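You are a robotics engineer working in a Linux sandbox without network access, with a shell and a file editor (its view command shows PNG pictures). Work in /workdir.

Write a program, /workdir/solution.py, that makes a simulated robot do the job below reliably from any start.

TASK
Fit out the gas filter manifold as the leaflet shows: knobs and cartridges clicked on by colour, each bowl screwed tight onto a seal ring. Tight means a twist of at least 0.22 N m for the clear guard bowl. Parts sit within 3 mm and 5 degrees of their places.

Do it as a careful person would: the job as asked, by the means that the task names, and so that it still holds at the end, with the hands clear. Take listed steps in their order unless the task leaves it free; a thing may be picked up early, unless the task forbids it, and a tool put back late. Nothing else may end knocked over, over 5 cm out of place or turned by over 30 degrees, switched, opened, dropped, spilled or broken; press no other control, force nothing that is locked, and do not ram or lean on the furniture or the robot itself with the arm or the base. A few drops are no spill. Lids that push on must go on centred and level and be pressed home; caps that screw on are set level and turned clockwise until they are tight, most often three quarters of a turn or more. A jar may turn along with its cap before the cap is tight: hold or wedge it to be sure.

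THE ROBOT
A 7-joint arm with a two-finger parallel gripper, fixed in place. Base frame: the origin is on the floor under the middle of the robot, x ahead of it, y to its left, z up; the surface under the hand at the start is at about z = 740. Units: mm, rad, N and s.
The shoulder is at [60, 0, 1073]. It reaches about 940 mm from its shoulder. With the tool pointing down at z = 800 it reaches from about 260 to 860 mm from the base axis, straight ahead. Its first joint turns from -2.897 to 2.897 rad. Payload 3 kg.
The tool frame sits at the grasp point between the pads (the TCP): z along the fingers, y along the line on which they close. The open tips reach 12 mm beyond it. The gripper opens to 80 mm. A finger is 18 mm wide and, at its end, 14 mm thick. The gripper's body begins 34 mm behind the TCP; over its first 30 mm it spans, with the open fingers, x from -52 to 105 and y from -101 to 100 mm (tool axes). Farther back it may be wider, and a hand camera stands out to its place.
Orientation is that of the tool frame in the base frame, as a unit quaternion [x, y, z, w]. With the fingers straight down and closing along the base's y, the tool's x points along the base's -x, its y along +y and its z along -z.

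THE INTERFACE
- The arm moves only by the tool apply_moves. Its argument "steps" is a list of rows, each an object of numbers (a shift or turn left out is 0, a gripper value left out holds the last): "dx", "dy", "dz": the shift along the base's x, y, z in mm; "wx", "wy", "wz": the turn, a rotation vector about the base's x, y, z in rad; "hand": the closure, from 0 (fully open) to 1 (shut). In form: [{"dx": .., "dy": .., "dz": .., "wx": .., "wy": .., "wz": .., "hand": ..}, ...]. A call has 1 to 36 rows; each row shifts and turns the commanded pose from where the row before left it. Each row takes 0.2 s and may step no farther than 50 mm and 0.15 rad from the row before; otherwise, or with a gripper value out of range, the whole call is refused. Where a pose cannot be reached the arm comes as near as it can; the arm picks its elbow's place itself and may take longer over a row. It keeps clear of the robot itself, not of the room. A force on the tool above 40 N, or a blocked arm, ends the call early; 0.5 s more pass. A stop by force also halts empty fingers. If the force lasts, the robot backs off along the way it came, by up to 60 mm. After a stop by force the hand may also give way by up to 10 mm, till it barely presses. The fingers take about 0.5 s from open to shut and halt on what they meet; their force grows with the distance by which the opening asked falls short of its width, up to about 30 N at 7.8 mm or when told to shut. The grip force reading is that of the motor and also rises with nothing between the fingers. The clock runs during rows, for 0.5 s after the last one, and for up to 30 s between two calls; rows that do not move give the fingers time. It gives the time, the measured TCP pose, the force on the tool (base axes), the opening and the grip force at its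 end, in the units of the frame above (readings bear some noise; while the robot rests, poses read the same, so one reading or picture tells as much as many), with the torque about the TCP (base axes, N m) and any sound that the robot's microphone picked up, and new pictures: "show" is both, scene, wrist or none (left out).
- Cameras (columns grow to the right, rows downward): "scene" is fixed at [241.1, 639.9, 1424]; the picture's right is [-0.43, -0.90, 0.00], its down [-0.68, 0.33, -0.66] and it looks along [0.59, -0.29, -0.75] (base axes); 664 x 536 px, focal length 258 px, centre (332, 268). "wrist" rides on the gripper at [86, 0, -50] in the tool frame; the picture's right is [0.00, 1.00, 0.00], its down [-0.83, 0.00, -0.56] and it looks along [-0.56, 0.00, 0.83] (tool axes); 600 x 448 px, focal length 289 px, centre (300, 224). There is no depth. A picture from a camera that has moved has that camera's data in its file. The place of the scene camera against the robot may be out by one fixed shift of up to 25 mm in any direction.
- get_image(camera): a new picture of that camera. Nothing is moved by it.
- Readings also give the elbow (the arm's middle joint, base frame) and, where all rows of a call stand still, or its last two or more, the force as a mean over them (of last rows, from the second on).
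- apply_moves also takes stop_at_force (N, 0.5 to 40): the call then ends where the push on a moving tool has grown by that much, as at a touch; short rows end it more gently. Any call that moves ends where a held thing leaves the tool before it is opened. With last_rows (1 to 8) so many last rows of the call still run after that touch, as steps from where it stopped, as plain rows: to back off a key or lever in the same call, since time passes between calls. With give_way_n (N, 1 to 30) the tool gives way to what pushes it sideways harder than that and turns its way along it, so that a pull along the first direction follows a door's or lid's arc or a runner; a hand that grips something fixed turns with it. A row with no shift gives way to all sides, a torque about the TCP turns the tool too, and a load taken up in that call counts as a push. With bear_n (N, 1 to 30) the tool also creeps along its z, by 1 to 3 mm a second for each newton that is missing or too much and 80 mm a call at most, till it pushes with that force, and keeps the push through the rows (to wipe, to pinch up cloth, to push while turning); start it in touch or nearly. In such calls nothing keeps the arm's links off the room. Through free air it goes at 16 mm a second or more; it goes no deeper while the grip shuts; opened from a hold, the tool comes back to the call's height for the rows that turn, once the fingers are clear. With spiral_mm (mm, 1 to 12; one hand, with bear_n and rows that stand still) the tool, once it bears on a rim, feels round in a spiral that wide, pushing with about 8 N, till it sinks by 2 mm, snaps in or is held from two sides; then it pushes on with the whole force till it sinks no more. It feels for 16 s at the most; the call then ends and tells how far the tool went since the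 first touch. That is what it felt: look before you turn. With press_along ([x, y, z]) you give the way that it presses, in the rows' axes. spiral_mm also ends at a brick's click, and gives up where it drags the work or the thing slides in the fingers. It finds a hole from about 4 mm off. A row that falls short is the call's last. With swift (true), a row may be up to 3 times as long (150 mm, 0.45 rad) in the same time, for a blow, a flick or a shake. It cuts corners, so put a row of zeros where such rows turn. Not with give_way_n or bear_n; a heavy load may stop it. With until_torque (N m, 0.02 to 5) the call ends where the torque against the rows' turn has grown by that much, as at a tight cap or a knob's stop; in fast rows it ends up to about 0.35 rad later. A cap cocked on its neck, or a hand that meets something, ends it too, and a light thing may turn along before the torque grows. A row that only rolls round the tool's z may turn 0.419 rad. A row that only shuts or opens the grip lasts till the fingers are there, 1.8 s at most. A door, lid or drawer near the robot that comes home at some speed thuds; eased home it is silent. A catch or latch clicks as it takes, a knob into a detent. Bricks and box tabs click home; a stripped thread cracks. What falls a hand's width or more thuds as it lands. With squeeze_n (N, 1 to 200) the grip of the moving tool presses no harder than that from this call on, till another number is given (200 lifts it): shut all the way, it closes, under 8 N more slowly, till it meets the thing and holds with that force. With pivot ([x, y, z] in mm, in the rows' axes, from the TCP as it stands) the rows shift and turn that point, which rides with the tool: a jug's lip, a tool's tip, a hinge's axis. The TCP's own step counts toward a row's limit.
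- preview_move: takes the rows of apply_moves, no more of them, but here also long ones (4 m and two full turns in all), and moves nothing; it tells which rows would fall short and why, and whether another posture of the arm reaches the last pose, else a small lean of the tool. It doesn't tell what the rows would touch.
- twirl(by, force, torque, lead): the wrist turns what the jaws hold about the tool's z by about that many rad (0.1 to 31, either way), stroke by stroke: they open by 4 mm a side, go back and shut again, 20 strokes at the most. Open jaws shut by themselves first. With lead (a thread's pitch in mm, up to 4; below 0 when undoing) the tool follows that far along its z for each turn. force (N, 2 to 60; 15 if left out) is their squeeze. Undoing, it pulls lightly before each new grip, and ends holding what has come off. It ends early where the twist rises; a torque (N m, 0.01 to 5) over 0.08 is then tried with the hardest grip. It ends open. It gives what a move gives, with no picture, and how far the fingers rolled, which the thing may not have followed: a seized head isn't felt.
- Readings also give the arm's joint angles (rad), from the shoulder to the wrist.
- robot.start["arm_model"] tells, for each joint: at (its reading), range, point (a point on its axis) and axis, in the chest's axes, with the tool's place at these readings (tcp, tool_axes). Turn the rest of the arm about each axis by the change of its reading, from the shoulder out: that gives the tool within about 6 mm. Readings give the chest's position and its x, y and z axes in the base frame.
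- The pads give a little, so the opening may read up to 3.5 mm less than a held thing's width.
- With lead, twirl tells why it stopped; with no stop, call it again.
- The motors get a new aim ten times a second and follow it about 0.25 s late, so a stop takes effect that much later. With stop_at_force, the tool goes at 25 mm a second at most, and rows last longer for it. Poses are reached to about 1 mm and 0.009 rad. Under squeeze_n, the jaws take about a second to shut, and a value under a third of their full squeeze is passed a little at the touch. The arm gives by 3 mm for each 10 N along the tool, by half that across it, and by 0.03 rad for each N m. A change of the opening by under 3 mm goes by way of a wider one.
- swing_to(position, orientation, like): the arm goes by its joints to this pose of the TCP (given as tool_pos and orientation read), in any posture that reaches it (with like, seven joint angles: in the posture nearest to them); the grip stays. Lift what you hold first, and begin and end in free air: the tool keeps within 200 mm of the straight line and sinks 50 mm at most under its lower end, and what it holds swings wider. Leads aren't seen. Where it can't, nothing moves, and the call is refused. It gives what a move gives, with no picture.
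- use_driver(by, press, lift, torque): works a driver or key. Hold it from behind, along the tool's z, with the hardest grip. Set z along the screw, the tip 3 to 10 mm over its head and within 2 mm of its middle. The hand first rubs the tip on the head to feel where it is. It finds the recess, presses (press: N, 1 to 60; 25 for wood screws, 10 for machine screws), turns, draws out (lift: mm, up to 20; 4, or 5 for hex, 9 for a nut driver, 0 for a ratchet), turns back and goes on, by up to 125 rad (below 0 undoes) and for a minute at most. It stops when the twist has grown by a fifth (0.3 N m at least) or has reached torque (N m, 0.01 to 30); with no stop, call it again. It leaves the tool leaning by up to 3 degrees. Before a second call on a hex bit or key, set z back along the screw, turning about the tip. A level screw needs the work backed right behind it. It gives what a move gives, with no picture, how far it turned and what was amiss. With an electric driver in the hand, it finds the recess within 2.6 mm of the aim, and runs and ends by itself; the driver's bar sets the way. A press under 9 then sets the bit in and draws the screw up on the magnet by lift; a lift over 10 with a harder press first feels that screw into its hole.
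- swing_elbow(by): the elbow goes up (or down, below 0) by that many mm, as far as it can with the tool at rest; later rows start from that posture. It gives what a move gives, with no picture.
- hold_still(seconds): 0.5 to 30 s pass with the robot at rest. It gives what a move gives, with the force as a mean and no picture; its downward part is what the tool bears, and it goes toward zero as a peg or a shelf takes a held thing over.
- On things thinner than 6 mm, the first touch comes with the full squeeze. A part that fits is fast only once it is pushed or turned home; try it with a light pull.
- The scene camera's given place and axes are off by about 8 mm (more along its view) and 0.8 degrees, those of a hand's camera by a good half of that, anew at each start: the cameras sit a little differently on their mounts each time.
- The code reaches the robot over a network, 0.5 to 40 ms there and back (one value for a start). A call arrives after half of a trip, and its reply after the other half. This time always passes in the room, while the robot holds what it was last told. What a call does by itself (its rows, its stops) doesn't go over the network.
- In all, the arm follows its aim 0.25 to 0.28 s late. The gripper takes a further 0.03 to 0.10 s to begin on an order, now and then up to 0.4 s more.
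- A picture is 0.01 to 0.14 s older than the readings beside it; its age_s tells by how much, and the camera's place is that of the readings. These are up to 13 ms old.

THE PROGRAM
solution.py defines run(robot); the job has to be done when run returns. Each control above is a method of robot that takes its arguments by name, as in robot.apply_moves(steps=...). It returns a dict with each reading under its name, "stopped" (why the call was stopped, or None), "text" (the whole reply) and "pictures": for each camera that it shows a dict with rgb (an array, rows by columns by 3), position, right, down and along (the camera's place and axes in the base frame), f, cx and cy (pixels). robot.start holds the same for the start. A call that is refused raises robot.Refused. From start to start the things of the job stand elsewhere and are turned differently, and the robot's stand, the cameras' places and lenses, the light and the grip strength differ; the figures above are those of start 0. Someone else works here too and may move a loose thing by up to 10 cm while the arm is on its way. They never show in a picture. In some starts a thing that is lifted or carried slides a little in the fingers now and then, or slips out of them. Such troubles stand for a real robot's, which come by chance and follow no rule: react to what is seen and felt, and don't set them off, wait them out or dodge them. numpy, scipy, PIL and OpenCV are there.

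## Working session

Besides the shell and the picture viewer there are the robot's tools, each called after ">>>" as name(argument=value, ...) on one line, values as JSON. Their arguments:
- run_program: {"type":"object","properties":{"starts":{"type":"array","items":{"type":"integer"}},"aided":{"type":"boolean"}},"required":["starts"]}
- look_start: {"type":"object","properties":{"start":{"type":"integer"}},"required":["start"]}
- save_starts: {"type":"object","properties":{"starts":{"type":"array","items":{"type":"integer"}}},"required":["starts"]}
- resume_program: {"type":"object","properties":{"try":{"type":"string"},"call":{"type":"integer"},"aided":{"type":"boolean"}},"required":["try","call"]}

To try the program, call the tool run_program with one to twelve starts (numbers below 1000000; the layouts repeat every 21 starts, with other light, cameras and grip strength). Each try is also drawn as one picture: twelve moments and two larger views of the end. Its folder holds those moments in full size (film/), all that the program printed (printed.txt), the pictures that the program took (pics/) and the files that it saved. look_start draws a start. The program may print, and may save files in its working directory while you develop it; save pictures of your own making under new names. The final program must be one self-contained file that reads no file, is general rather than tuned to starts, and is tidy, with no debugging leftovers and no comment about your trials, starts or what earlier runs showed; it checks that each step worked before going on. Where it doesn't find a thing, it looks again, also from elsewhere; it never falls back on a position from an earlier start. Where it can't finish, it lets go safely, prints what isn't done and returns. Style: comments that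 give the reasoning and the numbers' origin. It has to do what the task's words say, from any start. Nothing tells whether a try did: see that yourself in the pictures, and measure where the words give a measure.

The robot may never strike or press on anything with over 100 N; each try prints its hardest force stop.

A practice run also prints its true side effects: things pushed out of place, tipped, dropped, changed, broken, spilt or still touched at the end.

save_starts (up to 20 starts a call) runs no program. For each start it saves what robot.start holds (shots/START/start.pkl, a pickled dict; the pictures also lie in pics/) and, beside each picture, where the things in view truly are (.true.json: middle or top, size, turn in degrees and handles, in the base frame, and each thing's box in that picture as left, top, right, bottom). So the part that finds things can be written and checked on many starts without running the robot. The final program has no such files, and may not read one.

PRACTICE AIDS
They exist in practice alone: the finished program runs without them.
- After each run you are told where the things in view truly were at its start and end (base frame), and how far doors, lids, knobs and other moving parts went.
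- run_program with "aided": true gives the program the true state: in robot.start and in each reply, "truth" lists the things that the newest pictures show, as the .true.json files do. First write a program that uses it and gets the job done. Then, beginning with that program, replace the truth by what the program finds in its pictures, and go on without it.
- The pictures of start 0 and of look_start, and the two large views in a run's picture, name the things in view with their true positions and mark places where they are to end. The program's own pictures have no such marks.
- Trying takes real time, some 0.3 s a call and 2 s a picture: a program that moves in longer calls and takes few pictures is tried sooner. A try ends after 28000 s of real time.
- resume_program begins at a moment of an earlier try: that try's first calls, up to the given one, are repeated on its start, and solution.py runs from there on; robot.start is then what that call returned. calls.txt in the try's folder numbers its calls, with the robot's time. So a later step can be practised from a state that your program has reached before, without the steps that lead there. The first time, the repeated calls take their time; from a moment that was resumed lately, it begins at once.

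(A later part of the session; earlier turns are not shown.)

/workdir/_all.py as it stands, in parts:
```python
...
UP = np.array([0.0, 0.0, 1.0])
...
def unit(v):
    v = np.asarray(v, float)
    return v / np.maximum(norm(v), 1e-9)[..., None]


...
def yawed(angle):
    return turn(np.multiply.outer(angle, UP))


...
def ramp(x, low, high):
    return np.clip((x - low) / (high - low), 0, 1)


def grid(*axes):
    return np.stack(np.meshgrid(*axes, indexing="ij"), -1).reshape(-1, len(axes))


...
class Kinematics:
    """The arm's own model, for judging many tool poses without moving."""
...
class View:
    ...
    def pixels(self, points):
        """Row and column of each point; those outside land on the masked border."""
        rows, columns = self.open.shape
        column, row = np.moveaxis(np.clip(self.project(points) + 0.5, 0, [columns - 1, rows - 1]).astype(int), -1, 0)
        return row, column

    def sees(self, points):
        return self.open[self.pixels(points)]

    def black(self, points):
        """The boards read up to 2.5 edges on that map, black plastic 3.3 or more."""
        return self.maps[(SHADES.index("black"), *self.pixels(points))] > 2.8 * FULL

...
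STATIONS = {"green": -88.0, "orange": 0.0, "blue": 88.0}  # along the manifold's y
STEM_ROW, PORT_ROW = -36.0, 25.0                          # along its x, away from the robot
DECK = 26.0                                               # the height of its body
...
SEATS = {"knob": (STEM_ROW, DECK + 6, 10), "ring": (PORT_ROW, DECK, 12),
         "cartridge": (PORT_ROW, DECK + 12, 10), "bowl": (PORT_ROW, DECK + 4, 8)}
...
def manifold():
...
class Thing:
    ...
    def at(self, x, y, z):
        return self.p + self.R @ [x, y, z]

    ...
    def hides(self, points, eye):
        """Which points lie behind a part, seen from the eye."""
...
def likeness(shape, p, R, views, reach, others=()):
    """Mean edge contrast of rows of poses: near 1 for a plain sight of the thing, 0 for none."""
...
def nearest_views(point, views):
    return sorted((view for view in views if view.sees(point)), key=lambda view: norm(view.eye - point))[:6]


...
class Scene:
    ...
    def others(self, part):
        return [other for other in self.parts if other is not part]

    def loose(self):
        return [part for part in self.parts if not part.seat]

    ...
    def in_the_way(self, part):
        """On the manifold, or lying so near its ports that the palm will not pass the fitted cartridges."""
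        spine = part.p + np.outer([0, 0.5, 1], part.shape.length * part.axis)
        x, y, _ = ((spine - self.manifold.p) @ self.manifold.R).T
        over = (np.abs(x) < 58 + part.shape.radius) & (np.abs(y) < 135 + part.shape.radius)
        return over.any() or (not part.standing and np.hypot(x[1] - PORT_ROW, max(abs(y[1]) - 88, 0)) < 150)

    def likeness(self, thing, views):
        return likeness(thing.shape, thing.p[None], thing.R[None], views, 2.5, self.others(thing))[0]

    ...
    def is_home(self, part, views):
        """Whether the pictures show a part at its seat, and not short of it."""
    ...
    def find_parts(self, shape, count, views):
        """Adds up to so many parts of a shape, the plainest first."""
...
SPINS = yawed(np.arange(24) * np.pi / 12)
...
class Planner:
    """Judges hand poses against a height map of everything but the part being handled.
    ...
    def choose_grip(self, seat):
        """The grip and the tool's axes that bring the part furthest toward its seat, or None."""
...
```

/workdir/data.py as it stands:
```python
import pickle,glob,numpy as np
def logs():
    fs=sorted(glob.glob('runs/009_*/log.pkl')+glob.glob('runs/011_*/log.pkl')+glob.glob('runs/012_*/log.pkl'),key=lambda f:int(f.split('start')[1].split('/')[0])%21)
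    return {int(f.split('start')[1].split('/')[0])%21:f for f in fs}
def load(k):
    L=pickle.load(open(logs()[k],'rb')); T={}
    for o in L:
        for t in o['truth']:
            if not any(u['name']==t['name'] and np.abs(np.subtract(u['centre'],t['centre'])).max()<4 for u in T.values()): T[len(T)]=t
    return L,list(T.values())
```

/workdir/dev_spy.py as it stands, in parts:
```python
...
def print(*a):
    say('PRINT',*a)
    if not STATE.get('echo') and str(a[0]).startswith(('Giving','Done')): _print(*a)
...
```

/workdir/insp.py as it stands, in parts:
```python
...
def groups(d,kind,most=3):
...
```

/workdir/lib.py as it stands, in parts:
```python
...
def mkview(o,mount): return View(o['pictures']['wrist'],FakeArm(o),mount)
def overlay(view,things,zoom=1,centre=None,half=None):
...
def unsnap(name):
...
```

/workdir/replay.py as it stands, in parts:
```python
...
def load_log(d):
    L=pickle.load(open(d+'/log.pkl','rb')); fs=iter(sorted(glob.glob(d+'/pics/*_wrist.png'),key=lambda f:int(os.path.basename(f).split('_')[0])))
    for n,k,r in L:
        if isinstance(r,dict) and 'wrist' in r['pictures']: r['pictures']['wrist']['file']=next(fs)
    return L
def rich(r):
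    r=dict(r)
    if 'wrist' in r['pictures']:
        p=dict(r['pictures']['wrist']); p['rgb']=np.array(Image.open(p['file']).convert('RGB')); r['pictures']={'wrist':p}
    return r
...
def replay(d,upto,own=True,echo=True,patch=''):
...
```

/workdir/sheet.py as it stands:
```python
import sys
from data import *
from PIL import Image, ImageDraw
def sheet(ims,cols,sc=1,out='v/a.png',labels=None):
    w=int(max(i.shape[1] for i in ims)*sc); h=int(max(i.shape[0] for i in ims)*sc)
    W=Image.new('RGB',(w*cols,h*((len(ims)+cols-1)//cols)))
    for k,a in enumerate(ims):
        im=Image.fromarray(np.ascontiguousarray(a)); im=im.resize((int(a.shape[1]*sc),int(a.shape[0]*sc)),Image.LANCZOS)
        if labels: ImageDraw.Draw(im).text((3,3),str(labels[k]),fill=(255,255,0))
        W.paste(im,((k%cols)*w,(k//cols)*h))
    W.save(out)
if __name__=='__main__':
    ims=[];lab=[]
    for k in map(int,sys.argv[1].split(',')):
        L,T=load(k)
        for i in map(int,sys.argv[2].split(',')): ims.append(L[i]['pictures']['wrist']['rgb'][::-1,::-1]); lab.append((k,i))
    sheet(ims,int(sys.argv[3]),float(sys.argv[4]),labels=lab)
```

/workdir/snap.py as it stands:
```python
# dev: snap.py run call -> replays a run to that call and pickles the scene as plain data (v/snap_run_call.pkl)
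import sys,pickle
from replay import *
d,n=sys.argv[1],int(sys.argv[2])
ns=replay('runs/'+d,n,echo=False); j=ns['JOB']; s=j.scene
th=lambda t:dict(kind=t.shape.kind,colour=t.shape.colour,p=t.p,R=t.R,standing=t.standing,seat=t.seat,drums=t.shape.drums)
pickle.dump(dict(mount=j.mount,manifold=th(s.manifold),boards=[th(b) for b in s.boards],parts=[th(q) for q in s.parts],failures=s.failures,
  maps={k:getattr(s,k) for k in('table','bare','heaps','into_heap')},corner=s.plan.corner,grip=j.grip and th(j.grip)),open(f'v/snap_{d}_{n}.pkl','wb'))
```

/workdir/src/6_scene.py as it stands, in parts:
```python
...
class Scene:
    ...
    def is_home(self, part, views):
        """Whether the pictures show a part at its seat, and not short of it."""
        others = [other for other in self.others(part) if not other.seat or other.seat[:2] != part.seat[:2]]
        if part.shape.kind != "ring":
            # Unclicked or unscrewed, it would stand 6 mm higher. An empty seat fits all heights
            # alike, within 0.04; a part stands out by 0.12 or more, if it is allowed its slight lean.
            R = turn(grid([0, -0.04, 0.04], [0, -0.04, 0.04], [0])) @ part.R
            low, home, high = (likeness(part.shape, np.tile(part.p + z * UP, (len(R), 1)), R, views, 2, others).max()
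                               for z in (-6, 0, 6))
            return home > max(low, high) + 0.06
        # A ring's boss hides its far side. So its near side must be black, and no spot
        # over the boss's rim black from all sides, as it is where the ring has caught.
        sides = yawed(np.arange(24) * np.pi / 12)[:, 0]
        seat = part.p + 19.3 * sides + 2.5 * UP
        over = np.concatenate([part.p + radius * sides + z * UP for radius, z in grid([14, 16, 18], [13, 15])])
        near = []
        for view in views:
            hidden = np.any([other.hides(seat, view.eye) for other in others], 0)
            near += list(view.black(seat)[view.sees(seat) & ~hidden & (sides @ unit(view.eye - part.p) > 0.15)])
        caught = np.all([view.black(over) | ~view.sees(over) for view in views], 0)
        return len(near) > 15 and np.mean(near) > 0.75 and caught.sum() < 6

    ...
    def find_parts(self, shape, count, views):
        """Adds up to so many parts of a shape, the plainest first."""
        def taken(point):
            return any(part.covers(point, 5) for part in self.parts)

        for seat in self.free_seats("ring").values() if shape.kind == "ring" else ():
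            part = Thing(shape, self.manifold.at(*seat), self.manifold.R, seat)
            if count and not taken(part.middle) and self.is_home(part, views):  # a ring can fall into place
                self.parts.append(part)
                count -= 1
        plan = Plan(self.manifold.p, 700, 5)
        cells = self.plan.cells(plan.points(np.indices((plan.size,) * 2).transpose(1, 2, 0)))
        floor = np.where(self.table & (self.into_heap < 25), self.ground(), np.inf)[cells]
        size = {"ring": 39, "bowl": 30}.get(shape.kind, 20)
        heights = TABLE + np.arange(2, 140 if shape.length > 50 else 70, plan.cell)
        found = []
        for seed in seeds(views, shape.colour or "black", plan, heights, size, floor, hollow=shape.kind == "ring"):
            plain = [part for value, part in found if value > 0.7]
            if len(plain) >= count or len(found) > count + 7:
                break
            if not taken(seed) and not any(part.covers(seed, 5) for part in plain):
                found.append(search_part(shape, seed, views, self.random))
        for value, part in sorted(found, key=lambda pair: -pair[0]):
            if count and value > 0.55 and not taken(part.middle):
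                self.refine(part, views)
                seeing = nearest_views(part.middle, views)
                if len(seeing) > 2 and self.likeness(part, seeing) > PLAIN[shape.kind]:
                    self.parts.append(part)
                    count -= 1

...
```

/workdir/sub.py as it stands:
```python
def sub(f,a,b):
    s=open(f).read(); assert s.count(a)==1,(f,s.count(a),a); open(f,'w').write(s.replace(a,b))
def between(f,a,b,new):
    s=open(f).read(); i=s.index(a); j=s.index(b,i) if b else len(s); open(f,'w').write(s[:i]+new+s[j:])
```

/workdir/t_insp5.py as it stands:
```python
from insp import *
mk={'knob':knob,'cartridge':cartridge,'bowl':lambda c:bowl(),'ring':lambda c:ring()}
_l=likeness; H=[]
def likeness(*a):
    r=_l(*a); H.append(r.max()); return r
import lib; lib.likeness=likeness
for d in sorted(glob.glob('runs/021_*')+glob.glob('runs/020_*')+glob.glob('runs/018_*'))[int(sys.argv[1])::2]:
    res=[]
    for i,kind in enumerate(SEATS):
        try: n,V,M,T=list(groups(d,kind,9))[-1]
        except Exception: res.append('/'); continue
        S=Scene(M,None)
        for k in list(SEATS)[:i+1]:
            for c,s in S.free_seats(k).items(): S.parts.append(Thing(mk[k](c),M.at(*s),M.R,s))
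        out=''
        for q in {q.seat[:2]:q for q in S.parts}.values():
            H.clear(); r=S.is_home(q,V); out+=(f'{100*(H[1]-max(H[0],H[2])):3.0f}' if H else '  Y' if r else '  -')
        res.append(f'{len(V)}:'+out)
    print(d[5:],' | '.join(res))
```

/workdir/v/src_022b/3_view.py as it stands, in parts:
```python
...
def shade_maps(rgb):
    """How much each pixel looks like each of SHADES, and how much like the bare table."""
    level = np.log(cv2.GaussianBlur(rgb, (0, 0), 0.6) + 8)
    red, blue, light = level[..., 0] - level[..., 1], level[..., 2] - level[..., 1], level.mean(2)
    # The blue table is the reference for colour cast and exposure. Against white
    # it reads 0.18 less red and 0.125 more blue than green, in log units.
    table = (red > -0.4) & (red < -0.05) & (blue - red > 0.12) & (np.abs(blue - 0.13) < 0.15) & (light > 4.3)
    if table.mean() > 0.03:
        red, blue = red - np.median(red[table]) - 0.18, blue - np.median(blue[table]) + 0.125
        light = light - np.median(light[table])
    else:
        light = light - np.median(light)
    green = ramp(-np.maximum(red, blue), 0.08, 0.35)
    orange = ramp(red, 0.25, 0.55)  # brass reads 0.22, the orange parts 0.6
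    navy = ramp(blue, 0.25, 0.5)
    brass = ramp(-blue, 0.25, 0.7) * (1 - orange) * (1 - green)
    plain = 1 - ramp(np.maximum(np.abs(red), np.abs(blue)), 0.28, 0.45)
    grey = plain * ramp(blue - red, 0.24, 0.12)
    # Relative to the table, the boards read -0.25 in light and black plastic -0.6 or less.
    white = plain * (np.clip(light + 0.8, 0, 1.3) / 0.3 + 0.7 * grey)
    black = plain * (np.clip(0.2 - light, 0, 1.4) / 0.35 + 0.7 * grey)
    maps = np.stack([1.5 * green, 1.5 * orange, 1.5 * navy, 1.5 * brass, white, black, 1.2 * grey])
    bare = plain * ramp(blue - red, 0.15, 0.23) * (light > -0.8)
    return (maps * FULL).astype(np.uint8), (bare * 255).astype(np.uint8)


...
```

View /workdir/v/a.png

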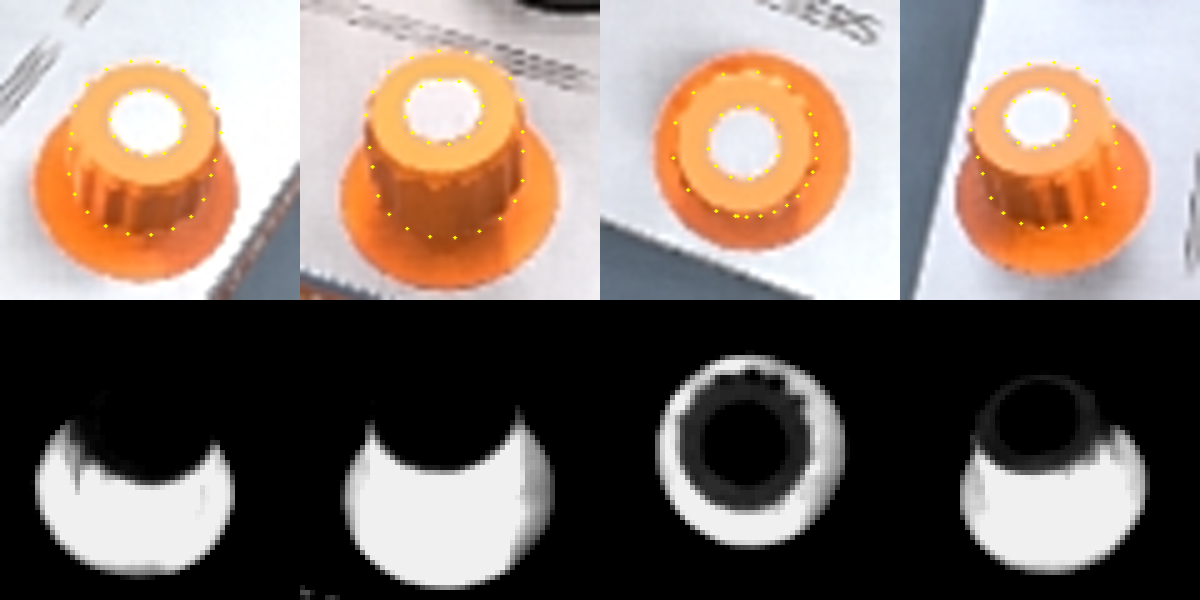

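```bash
cd /workdir && cat > t_x.py <<'EOF'
from insp import *
for d in sorted(glob.glob('runs/021_*')+glob.glob('runs/020_*')+glob.glob('runs/019_*')):
    try: n,V,M,T=list(groups(d,'knob',9))[-1]
    except Exception as e: continue
    out=[]
    for i,(c,y) in enumerate(STATIONS.items()):
        P=M.at(STEM_ROW,y,DECK+22.5)+9*SPINS[:,0]
        v=V[1]; px=v.pixels(P)
        out.append(f"{np.median(v.rgb[px],0).astype(int)} {np.median(v.maps[i][px])/60:.2f}")
    P=M.at(PORT_ROW,0,DECK+12)+10*SPINS[:,0]; px=v.pixels(P)
    out.append(f"brass {np.median(v.rgb[px],0).astype(int)} {np.median(v.maps[1][px])/60:.2f}")
    out.append(f"table {np.median(v.rgb[v.bare>200],0).astype(int)}")
    print(d[5:],*out)
EOF
python3 t_x.py
```

```text
019_start43 [ 86 146  91] 1.00 [224 108  46] 1.00 [ 70  90 151] 1.00 brass [169 123  48] 0.00 table [106 119 131]
019_start44 [ 84 155  93] 1.00 [226 109  45] 1.00 [ 52  78 142] 1.00 brass [143 106  42] 0.00 table [107 123 137]
019_start46 [ 77 141  91] 1.00 [206 113  58] 1.00 [ 66  92 161] 1.00 brass [209 166  69] 0.00 table [ 87 107 122]
019_start49 [ 81 159 116] 1.00 [213 114  51] 1.00 [ 48  84 176] 1.00 brass [137 112  51] 0.00 table [ 96 125 157]
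019_start53 [ 72 133  85] 1.00 [197  96  39] 1.00 [ 51  79 145] 1.00 brass [118  94  34] 0.00 table [ 92 110 123]
019_start54 [ 98 196 122] 1.00 [255 179  98] 0.15 [ 89 138 249] 1.00 brass [225 180  88] 0.00 table [130 151 170]
019_start55 [ 96 174 110] 1.00 [242 125  48] 1.00 [ 81 110 185] 1.00 brass [135 103  39] 0.00 table [118 141 155]
019_start57 [ 86 182 116] 1.00 [246 147  82] 0.87 [ 74 109 193] 1.00 brass [226 193  87] 0.00 table [105 131 151]
019_start59 [ 96 165 106] 1.00 [254 144  88] 0.85 [ 70 104 187] 1.00 brass [254 240 131] 0.00 table [110 130 147]
019_start60 [ 85 172 119] 1.00 [227 125  58] 1.00 [ 80 114 194] 0.90 brass [144 119  50] 0.00 table [110 142 170]
019_start62 [ 91 172 115] 1.00 [225 125  61] 1.00 [ 65  98 177] 1.00 brass [223 186  91] 0.00 table [ 97 123 142]
020_start46 [ 83 151  98] 1.00 [216 118  61] 1.00 [ 71  99 172] 1.00 brass [231 186  86] 0.00 table [ 93 114 129]
020_start48 [ 87 172 112] 1.00 [208 124  53] 1.00 [ 66 106 185] 1.00 brass [147 128  50] 0.00 table [103 139 159]
020_start55 [ 87 156  99] 1.00 [216 110  41] 1.00 [ 70  96 162] 1.00 brass [122  92  33] 0.00 table [105 126 139]
020_start57 [ 75 162 102] 1.00 [220 131  74] 0.87 [ 66  96 174] 1.00 brass [199 172  78] 0.00 table [ 92 116 134]
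021_start43 [ 84 143  89] 1.00 [222 105  43] 1.00 [ 69  88 148] 1.00 brass [170 124  50] 0.00 table [104 117 128]
021_start44 [ 71 134  79] 1.00 [195  93  38] 1.00 [ 45  67 120] 1.00 brass [123  91  34] 0.00 table [ 92 106 118]
021_start46 [ 78 142  92] 1.00 [207 112  57] 1.00 [ 66  93 163] 1.00 brass [220 176  74] 0.00 table [ 88 108 122]
021_start49 [ 79 158 115] 1.00 [210 112  50] 1.00 [ 48  83 176] 1.00 brass [121  96  38] 0.00 table [ 95 124 156]
021_start53 [ 73 138  87] 1.00 [204 100  39] 1.00 [ 53  83 153] 1.00 brass [122  97  37] 0.00 table [ 96 114 128]
021_start54 [ 96 194 119] 1.00 [255 176  95] 0.19 [ 87 136 243] 1.00 brass [222 177  79] 0.00 table [130 150 170]
021_start59 [ 86 148  94] 1.00 [229 130  81] 0.86 [ 63  94 166] 1.00 brass [245 219 117] 0.00 table [ 99 117 132]
021_start60 [ 85 176 120] 1.00 [232 126  59] 1.00 [ 81 115 196] 0.93 brass [149 121  52] 0.00 table [113 146 174]
```

```bash
cd /workdir && python3 - <<'EOF'
from sub import *
sub('src/3_view.py','''    green = ramp(-np.maximum(red, blue), 0.08, 0.35)
''','''    red += 0.2 * (rgb[..., 0] > 249) * (blue < -0.4)  # in bright light, orange faces overexpose by about that much
    green = ramp(-np.maximum(red, blue), 0.08, 0.35)
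''')
EOF
export OMP_NUM_THREADS=1; python3 t_x.py | grep "start5[479]"; python3 t_insp5.py 0 | grep "start54\|start60" & python3 t_insp5.py 1 | grep "start59"; wait
cat > t_rep.py <<'EOF'
# dev: replays runs with the current src; prints the notes near the end
import sys
from replay import *
for a in sys.argv[1:]:
    d,n,k=(a.split(':')+['8'])[:3]
    ns=replay('runs/'+d,int(n),own=False,echo=False); print('==',d); print('\n'.join(l[:200] for l in ns['NOTES'][-int(k):]),flush=True)
EOF
python3 t_rep.py 021_start54:60:20 022_start114:125:14 > v/o0.txt & python3 t_rep.py 022_start106:400:12 022_start115:160:10 > v/o1.txt; wait; cat v/o0.txt v/o1.txt
```

```text
019_start54 [ 98 196 122] 1.00 [255 179  98] 0.82 [ 89 138 249] 1.00 brass [225 180  88] 0.00 table [130 151 170]
019_start57 [ 86 182 116] 1.00 [246 147  82] 0.87 [ 74 109 193] 1.00 brass [226 193  87] 0.00 table [105 131 151]
019_start59 [ 96 165 106] 1.00 [254 144  88] 1.00 [ 70 104 187] 1.00 brass [254 240 131] 0.00 table [110 130 147]
020_start57 [ 75 162 102] 1.00 [220 131  74] 0.87 [ 66  96 174] 1.00 brass [199 172  78] 0.00 table [ 92 116 134]
021_start54 [ 96 194 119] 1.00 [255 176  95] 0.86 [ 87 136 243] 1.00 brass [222 177  79] 0.00 table [130 150 170]
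021_start59 [ 86 148  94] 1.00 [229 130  81] 0.86 [ 63  94 166] 1.00 brass [245 219 117] 0.00 table [ 99 117 132]
021_start59 4: 23 24 23 | 4: 23 26 24  Y  Y  Y | 4: 25 26 23 15 29 18 | 4: 24 26 21 19 20 21
021_start54 4: 24 18 27 | 4: 24 16 29  Y  Y  Y | 4: 25 21 26 21 27 22 | 4: 25 25 24 16 21 23
021_start60 4: 24 26 18 | 4: 24 28 20  Y  Y  Y | 4: 24 26 19 16 27 13 | 4: 22 24 18 19 24 24
== 021_start54
[  28     33] swing
[  37     45] swing
[  48     56]   like green cartridge 0.67 err [0.6, 1.0, 0.5] tilt 0.00 / 0
[  48     56]   like orange cartridge 0.67 err [-0.4, -1.4, 0.5] tilt 0.00 / 0
[  48     56]   like blue cartridge 0.73 err [0.9, 0.3, 0.5] tilt 0.00 / 0
[  48     56]   like green knob 0.98 err [-0.9, -0.6, 0.5] tilt 0.00 / 0
[  48     56]   like orange knob 0.77 err [-0.0, 1.5, 0.5] tilt 0.00 / 0
[  48     56]   like blue knob 0.87 err [0.6, 0.7, 0.5] tilt 0.00 / 0
[  48     56]   like ring 0.86 err [-0.5, 1.1, 0.0] tilt 0.00 / 0
[  48     56]   like ring 0.81 err [-0.8, 0.2, 0.0] tilt 0.00 / 0
[  48     56]   like ring 0.81 err [-0.9, 0.1, 0.0] tilt 0.00 / 0
[  48     56]   like bowl 0.68 err [0.6, 1.2, 0.5] tilt 0.00 / 0
[  48     56]   like bowl 0.69 err [0.8, 0.0, 0.5] tilt 0.00 / 0
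[  48     56]   like bowl 0.75 err [1.2, -0.1, -0.3] tilt 90.70 / 91
[  48     56] SURVEY 12 mount [-3.6, 2.4, -5.2] [-2.5, -3.7, 4.2] ['bowl:91']
[  48     56] PICK orange knob [-76.0, -243.0, 18.0] slant -30 [-6.0, 0.0, 16.9] R488 out0.2 sd0.5 roll-2.0
[  52     92] swing
[  55     95]   like orange knob 1.00 err [-0.3, -0.4, 0.5] tilt 0.00 / 0
[  55     95]   flip knob 1 home 1.00 short 0.79 err [-0.3, -0.4, 0.5] tilt 0.00 / 0
[  58    102]   like orange knob 1.00 err [0.2, -0.3, 0.5] tilt 0.00 / 0
DIVERGED at 115 preview_move apply_moves
== 022_start114
[  91    170]   insert miss [0.1, 0.3, -0.5]
[  92    174] heard snap
[  92    174] stop apply_moves stopped in row 18: the force on the tool changed by as much as was ask [-0.7, -0.3, -0.4] z 791.40
[  92    174]   above 2.52 tips 3.89
[  94    177] SEATED green knob
[  94    177] HUNT [-136.0, -234.0, 14.0] ['orange knob']
[ 104    189]   like green cartridge 0.75
[ 104    189]   like blue cartridge 0.83
[ 104    189]   like orange knob 1.00
[ 104    189]  found orange knob [-135.0, -234.0, 14.0] False missing 0
[ 104    189] PICK orange knob [-135.0, -234.0, 14.0] slant -45 [-8.5, 0.0, 15.0] R415 out-0.3 sd-0.0 roll0.1
[ 108    196]   like orange knob 1.00
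[ 108    196]   flip knob 1 home 1.00 short 0.79
[ 110    202]   like orange knob 1.00
== 022_start106
[ 281    498]   flip cartridge 1 home 0.72 short 0.60
[ 284    503]   like green cartridge 0.78
[ 289    511]  gripped w 25.10 grip [-0.7, 0.0, 84.5]
[ 289    511] GOAL seat [25.0, -88.0, 85.0] 0
[ 291    517] stop apply_moves stopped in row 13: the held thing left the tool; the commanded pose is [-0.5, 0.2, 0.3] z 859.00
[ 291    517] PRINT Trying again: the arm was stopped on its way (stopped in row 13: the held thing left the tool; the commanded pose is now the measured one).
[ 292    518] HUNT [87.0, -131.0, 82.0] ['green cartridge']
[ 305    533]   like green cartridge 0.70
[ 305    533]  found green cartridge [103.0, -143.0, 47.0] True missing 0
[ 305    533] PRINT Trying again: the green cartridge is not in the fingers.
[ 308    539] Traceback (most recent call last):
  File "/workdir/_replay.py", line 1741, in run
    try: _run(Spy(robot))
         ~~~~^^^^^^^^^^^^
  File "/workdir/_replay.py", line 1662, in run
   
[ 308    539] END real 77.18
DIVERGED at 96 apply_moves preview_move
== 022_start115
[  76    129]  gripped w 40.80 grip [54.8, 0.0, 95.4]
[  76    129] GOAL stand [-153.0, 8.0, 60.0] 0
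[  80    142] swing
[  82    144]   held bowl w 40.80 slide 0.00
[  84    146]   held bowl w 40.80 slide 0.00
[  85    150] stop apply_moves stopped in row 14: the force on the tool changed by as much as was ask [-0.5, 0.7, -0.6] z 850.20
[  87    152] PICK bowl [83.0, 174.0, 23.0] slant -120 [-26.0, 0.0, -9.0] R802 out0.1 sd-0.5 roll2.3
[  92    163] swing
[  95    166]   like bowl 0.00
[  95    166] HUNT [83.0, 174.0, 23.0] ['bowl']
```

```bash
cd /workdir && export OMP_NUM_THREADS=1; awk 'length>120' src/*.py; python3 snap.py 022_start106 440 && cat > t_106.py <<'EOF'
from lib import *
from replay import load_log,rich
S,mount=unsnap('022_start106_440'); L=load_log('runs/022_start106')
V=[mkview(rich(L[i][2]),mount) for i in range(414,440) if isinstance(L[i][2],dict) and 'wrist' in L[i][2]['pictures']]
print(len(V))
fitted=[q for k in SEATS for q in S.parts if q.seat and q.shape.kind==k]
for q in {q.seat[:2]:q for q in fitted}.values(): print(q,q.seat,S.is_home(q,V[:4]))
q=next(q for q in fitted if str(q)=='orange cartridge'); S.parts.remove(q); S.find_parts(q.shape,1,V[:4]); n=S.parts[-1]
print(n,(n.p-S.manifold.p)@S.manifold.R,n.axis,n.standing,S.likeness(n,V[:4]))
r=next(q for q in fitted if q.shape.kind=='ring' and q.seat[1]==0); print('ring',S.is_home(r,V[:4]))
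sheet([overlay(v,[n,S.parts[-2]],1) for v in V[:4]],2,1)
for q in S.loose():
    if S.in_the_way(q):
        c=Planner(S,Kinematics(L[0][2]),q).choose_grip(None); print(q,c and (c[0].p,c[0].axis))
EOF
python3 t_106.py
```

```text
8
green knob (-36.0, -88.0, 32.0) True
orange knob (-36.0, 0.0, 32.0) True
blue knob (-36.0, 88.0, 32.0) True
bowl (25.0, -88.0, 30.0) True
blue cartridge (25.0, 88.0, 38.0) True
orange cartridge (25.0, 0.0, 38.0) False
orange cartridge [26.36 -0.49 45.45] [-0.34  0.54  0.77] False 0.767986437354692
ring False
bowl (array([57.96,  0.  , 17.53]), array([-0.97,  0.  , -0.26]))
orange cartridge (array([41.  ,  0.  , 74.01]), array([-0.5 ,  0.  , -0.87]))
```

View /workdir/v/a.png

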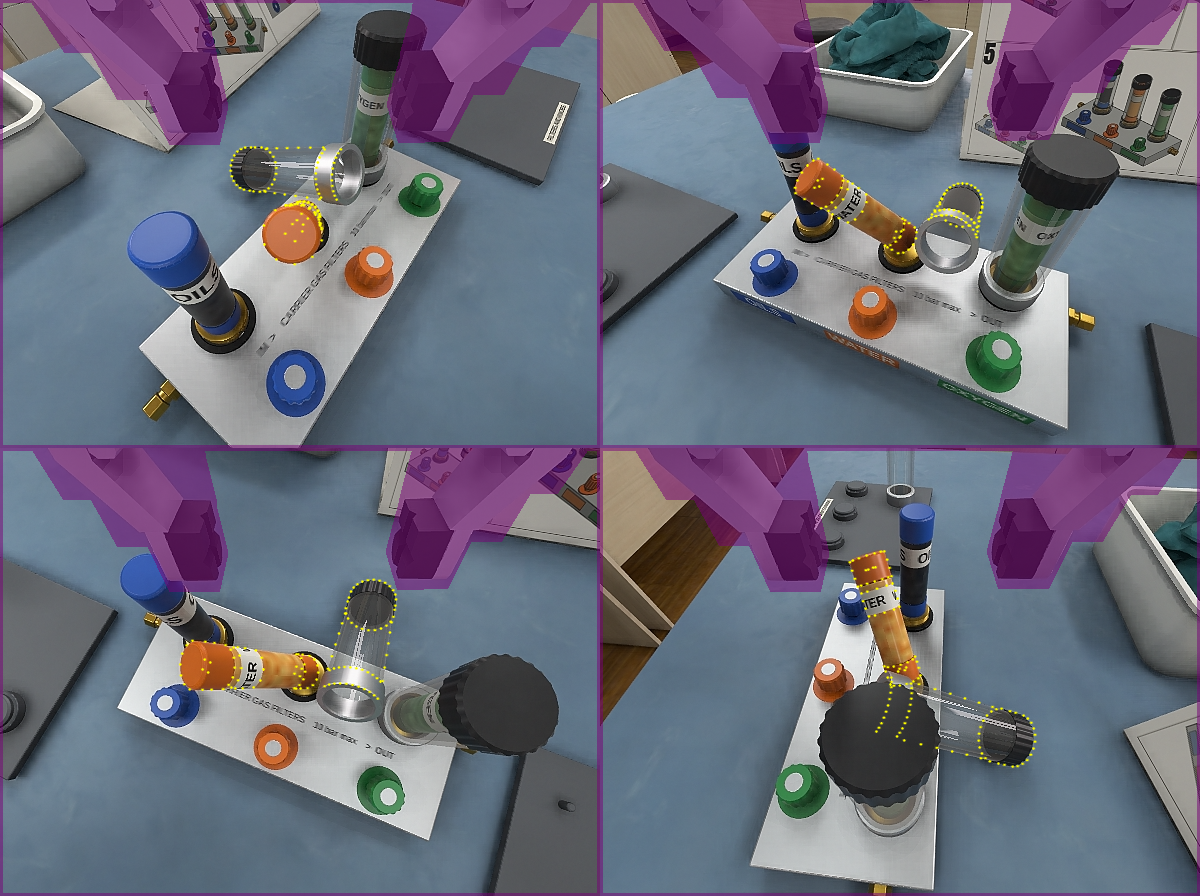

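```bash
cd /workdir && cat >> t_106.py <<'EOF'
part=r; views=V[:4]; others=[o for o in S.others(part) if not o.seat or o.seat[:2]!=part.seat[:2]]
sides = yawed(np.arange(24) * np.pi / 12)[:, 0]
seat = part.p + 19.3 * sides + 2.5 * UP
over = np.concatenate([part.p + radius * sides + z * UP for radius, z in grid([14, 16, 18], [13, 15])])
for view in views:
    hidden = np.any([other.hides(seat, view.eye) for other in others], 0)
    print(view.black(seat)[view.sees(seat) & ~hidden & (sides @ unit(view.eye - part.p) > 0.15)].astype(int))
print(np.all([view.black(over) | ~view.sees(over) for view in views], 0).sum())
sheet([overlay(v,[r],4,r.middle,36) for v in V[:4]],4,1)
EOF
python3 t_106.py | tail -5
```

```text
[1]
[1 1 1 1 1 1 1 1 1]
[1 1 1 1 1]
[]
0
```

View /workdir/v/a.png

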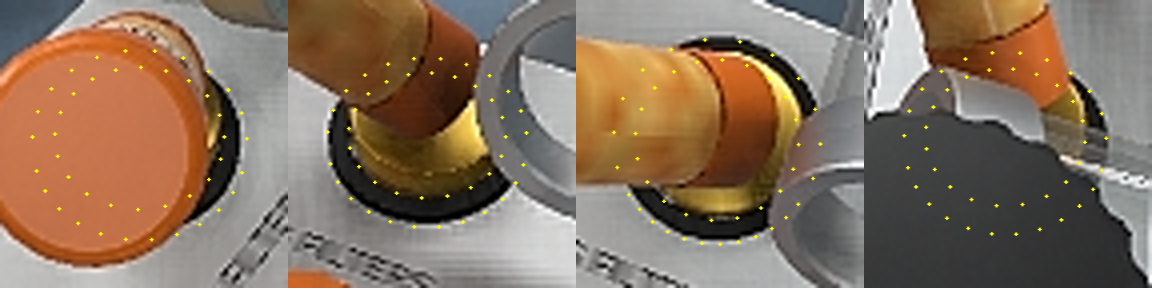

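```bash
cd /workdir && python3 - <<'EOF'
from sub import *
S='src/6_scene.py'
sub(S,'len(near) > 15','len(near) > 8')
sub(S,'''            if count and not taken(part.middle) and self.is_home(part, views):  # a ring can fall into place
                self.parts.append(part)
''','''            if count and not taken(part.middle) and self.is_home(part, nearest_views(part.p, views)[:4]):
                self.parts.append(part)  # a ring can fall into place
''')
EOF
export OMP_NUM_THREADS=1; python3 t_106.py | sed -n 8,9p; awk 'length>120' src/*.py; python3 t_rep.py 022_start107:500:22; ./build.sh dev_spy.py
```

```text
orange cartridge [26.36 -0.49 45.45] [-0.34  0.54  0.77] False 0.767986437354692
ring True
== 022_start107
[ 398    867]  gripped w 40.70 grip [-0.7, 0.0, 109.8]
[ 398    867] GOAL seat [25.0, 88.0, 89.0] 0
[ 402    878]   held bowl w 40.70 slide 0.00
[ 402    878]   manifold moved [0.1, -0.3, 0.0] share [95.0, 95.0]
[ 404    883]   held bowl w 40.70 slide 0.00
[ 404    883]   manifold moved [0.2, -0.2, 0.0] share [84.0, 84.0]
[ 410    889]   insert miss [0.5, -0.4, 0.4]
[ 411    892] stop apply_moves stopped in row 8: the force on the tool changed by as much as was aske [2.3, 3.3, -1.8] z 885.90
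[ 411    892]   above 6.10 tips 103.32
[ 419    942] twirl 12.01 5 [585.7, 247.8, 882.0] [0.03, -0.03, 0.02]
[ 420    987] stop twirl the twist at the wrist rose to the torque asked for [0.1, 0.6, -0.5] z 880.60
[ 420    987] twirl 6.68 5 [585.8, 247.3, 880.6] [0.04, 0.01, 0.04]
[ 421    989] SEATED bowl
[ 433   1004]   manifold moved [0.5, 0.2, 0.0] share [94.0, 94.0]
[ 433   1004] INSPECT knob 4 True [0.4, 0.65, 0.37]
[ 433   1004] INSPECT knob 4 True [0.38, 0.64, 0.38]
[ 433   1004] INSPECT knob 4 True [0.42, 0.66, 0.38]
[ 433   1004] INSPECT bowl 4 True [0.35, 0.57, 0.36]
[ 433   1004] INSPECT bowl 4 True [0.32, 0.6, 0.31]
[ 433   1004] INSPECT bowl 4 True [0.34, 0.55, 0.34]
[ 433   1004] PRINT Done: all knobs, rings, cartridges and bowls are fitted.
[ 434   1006] END real 99.86
```

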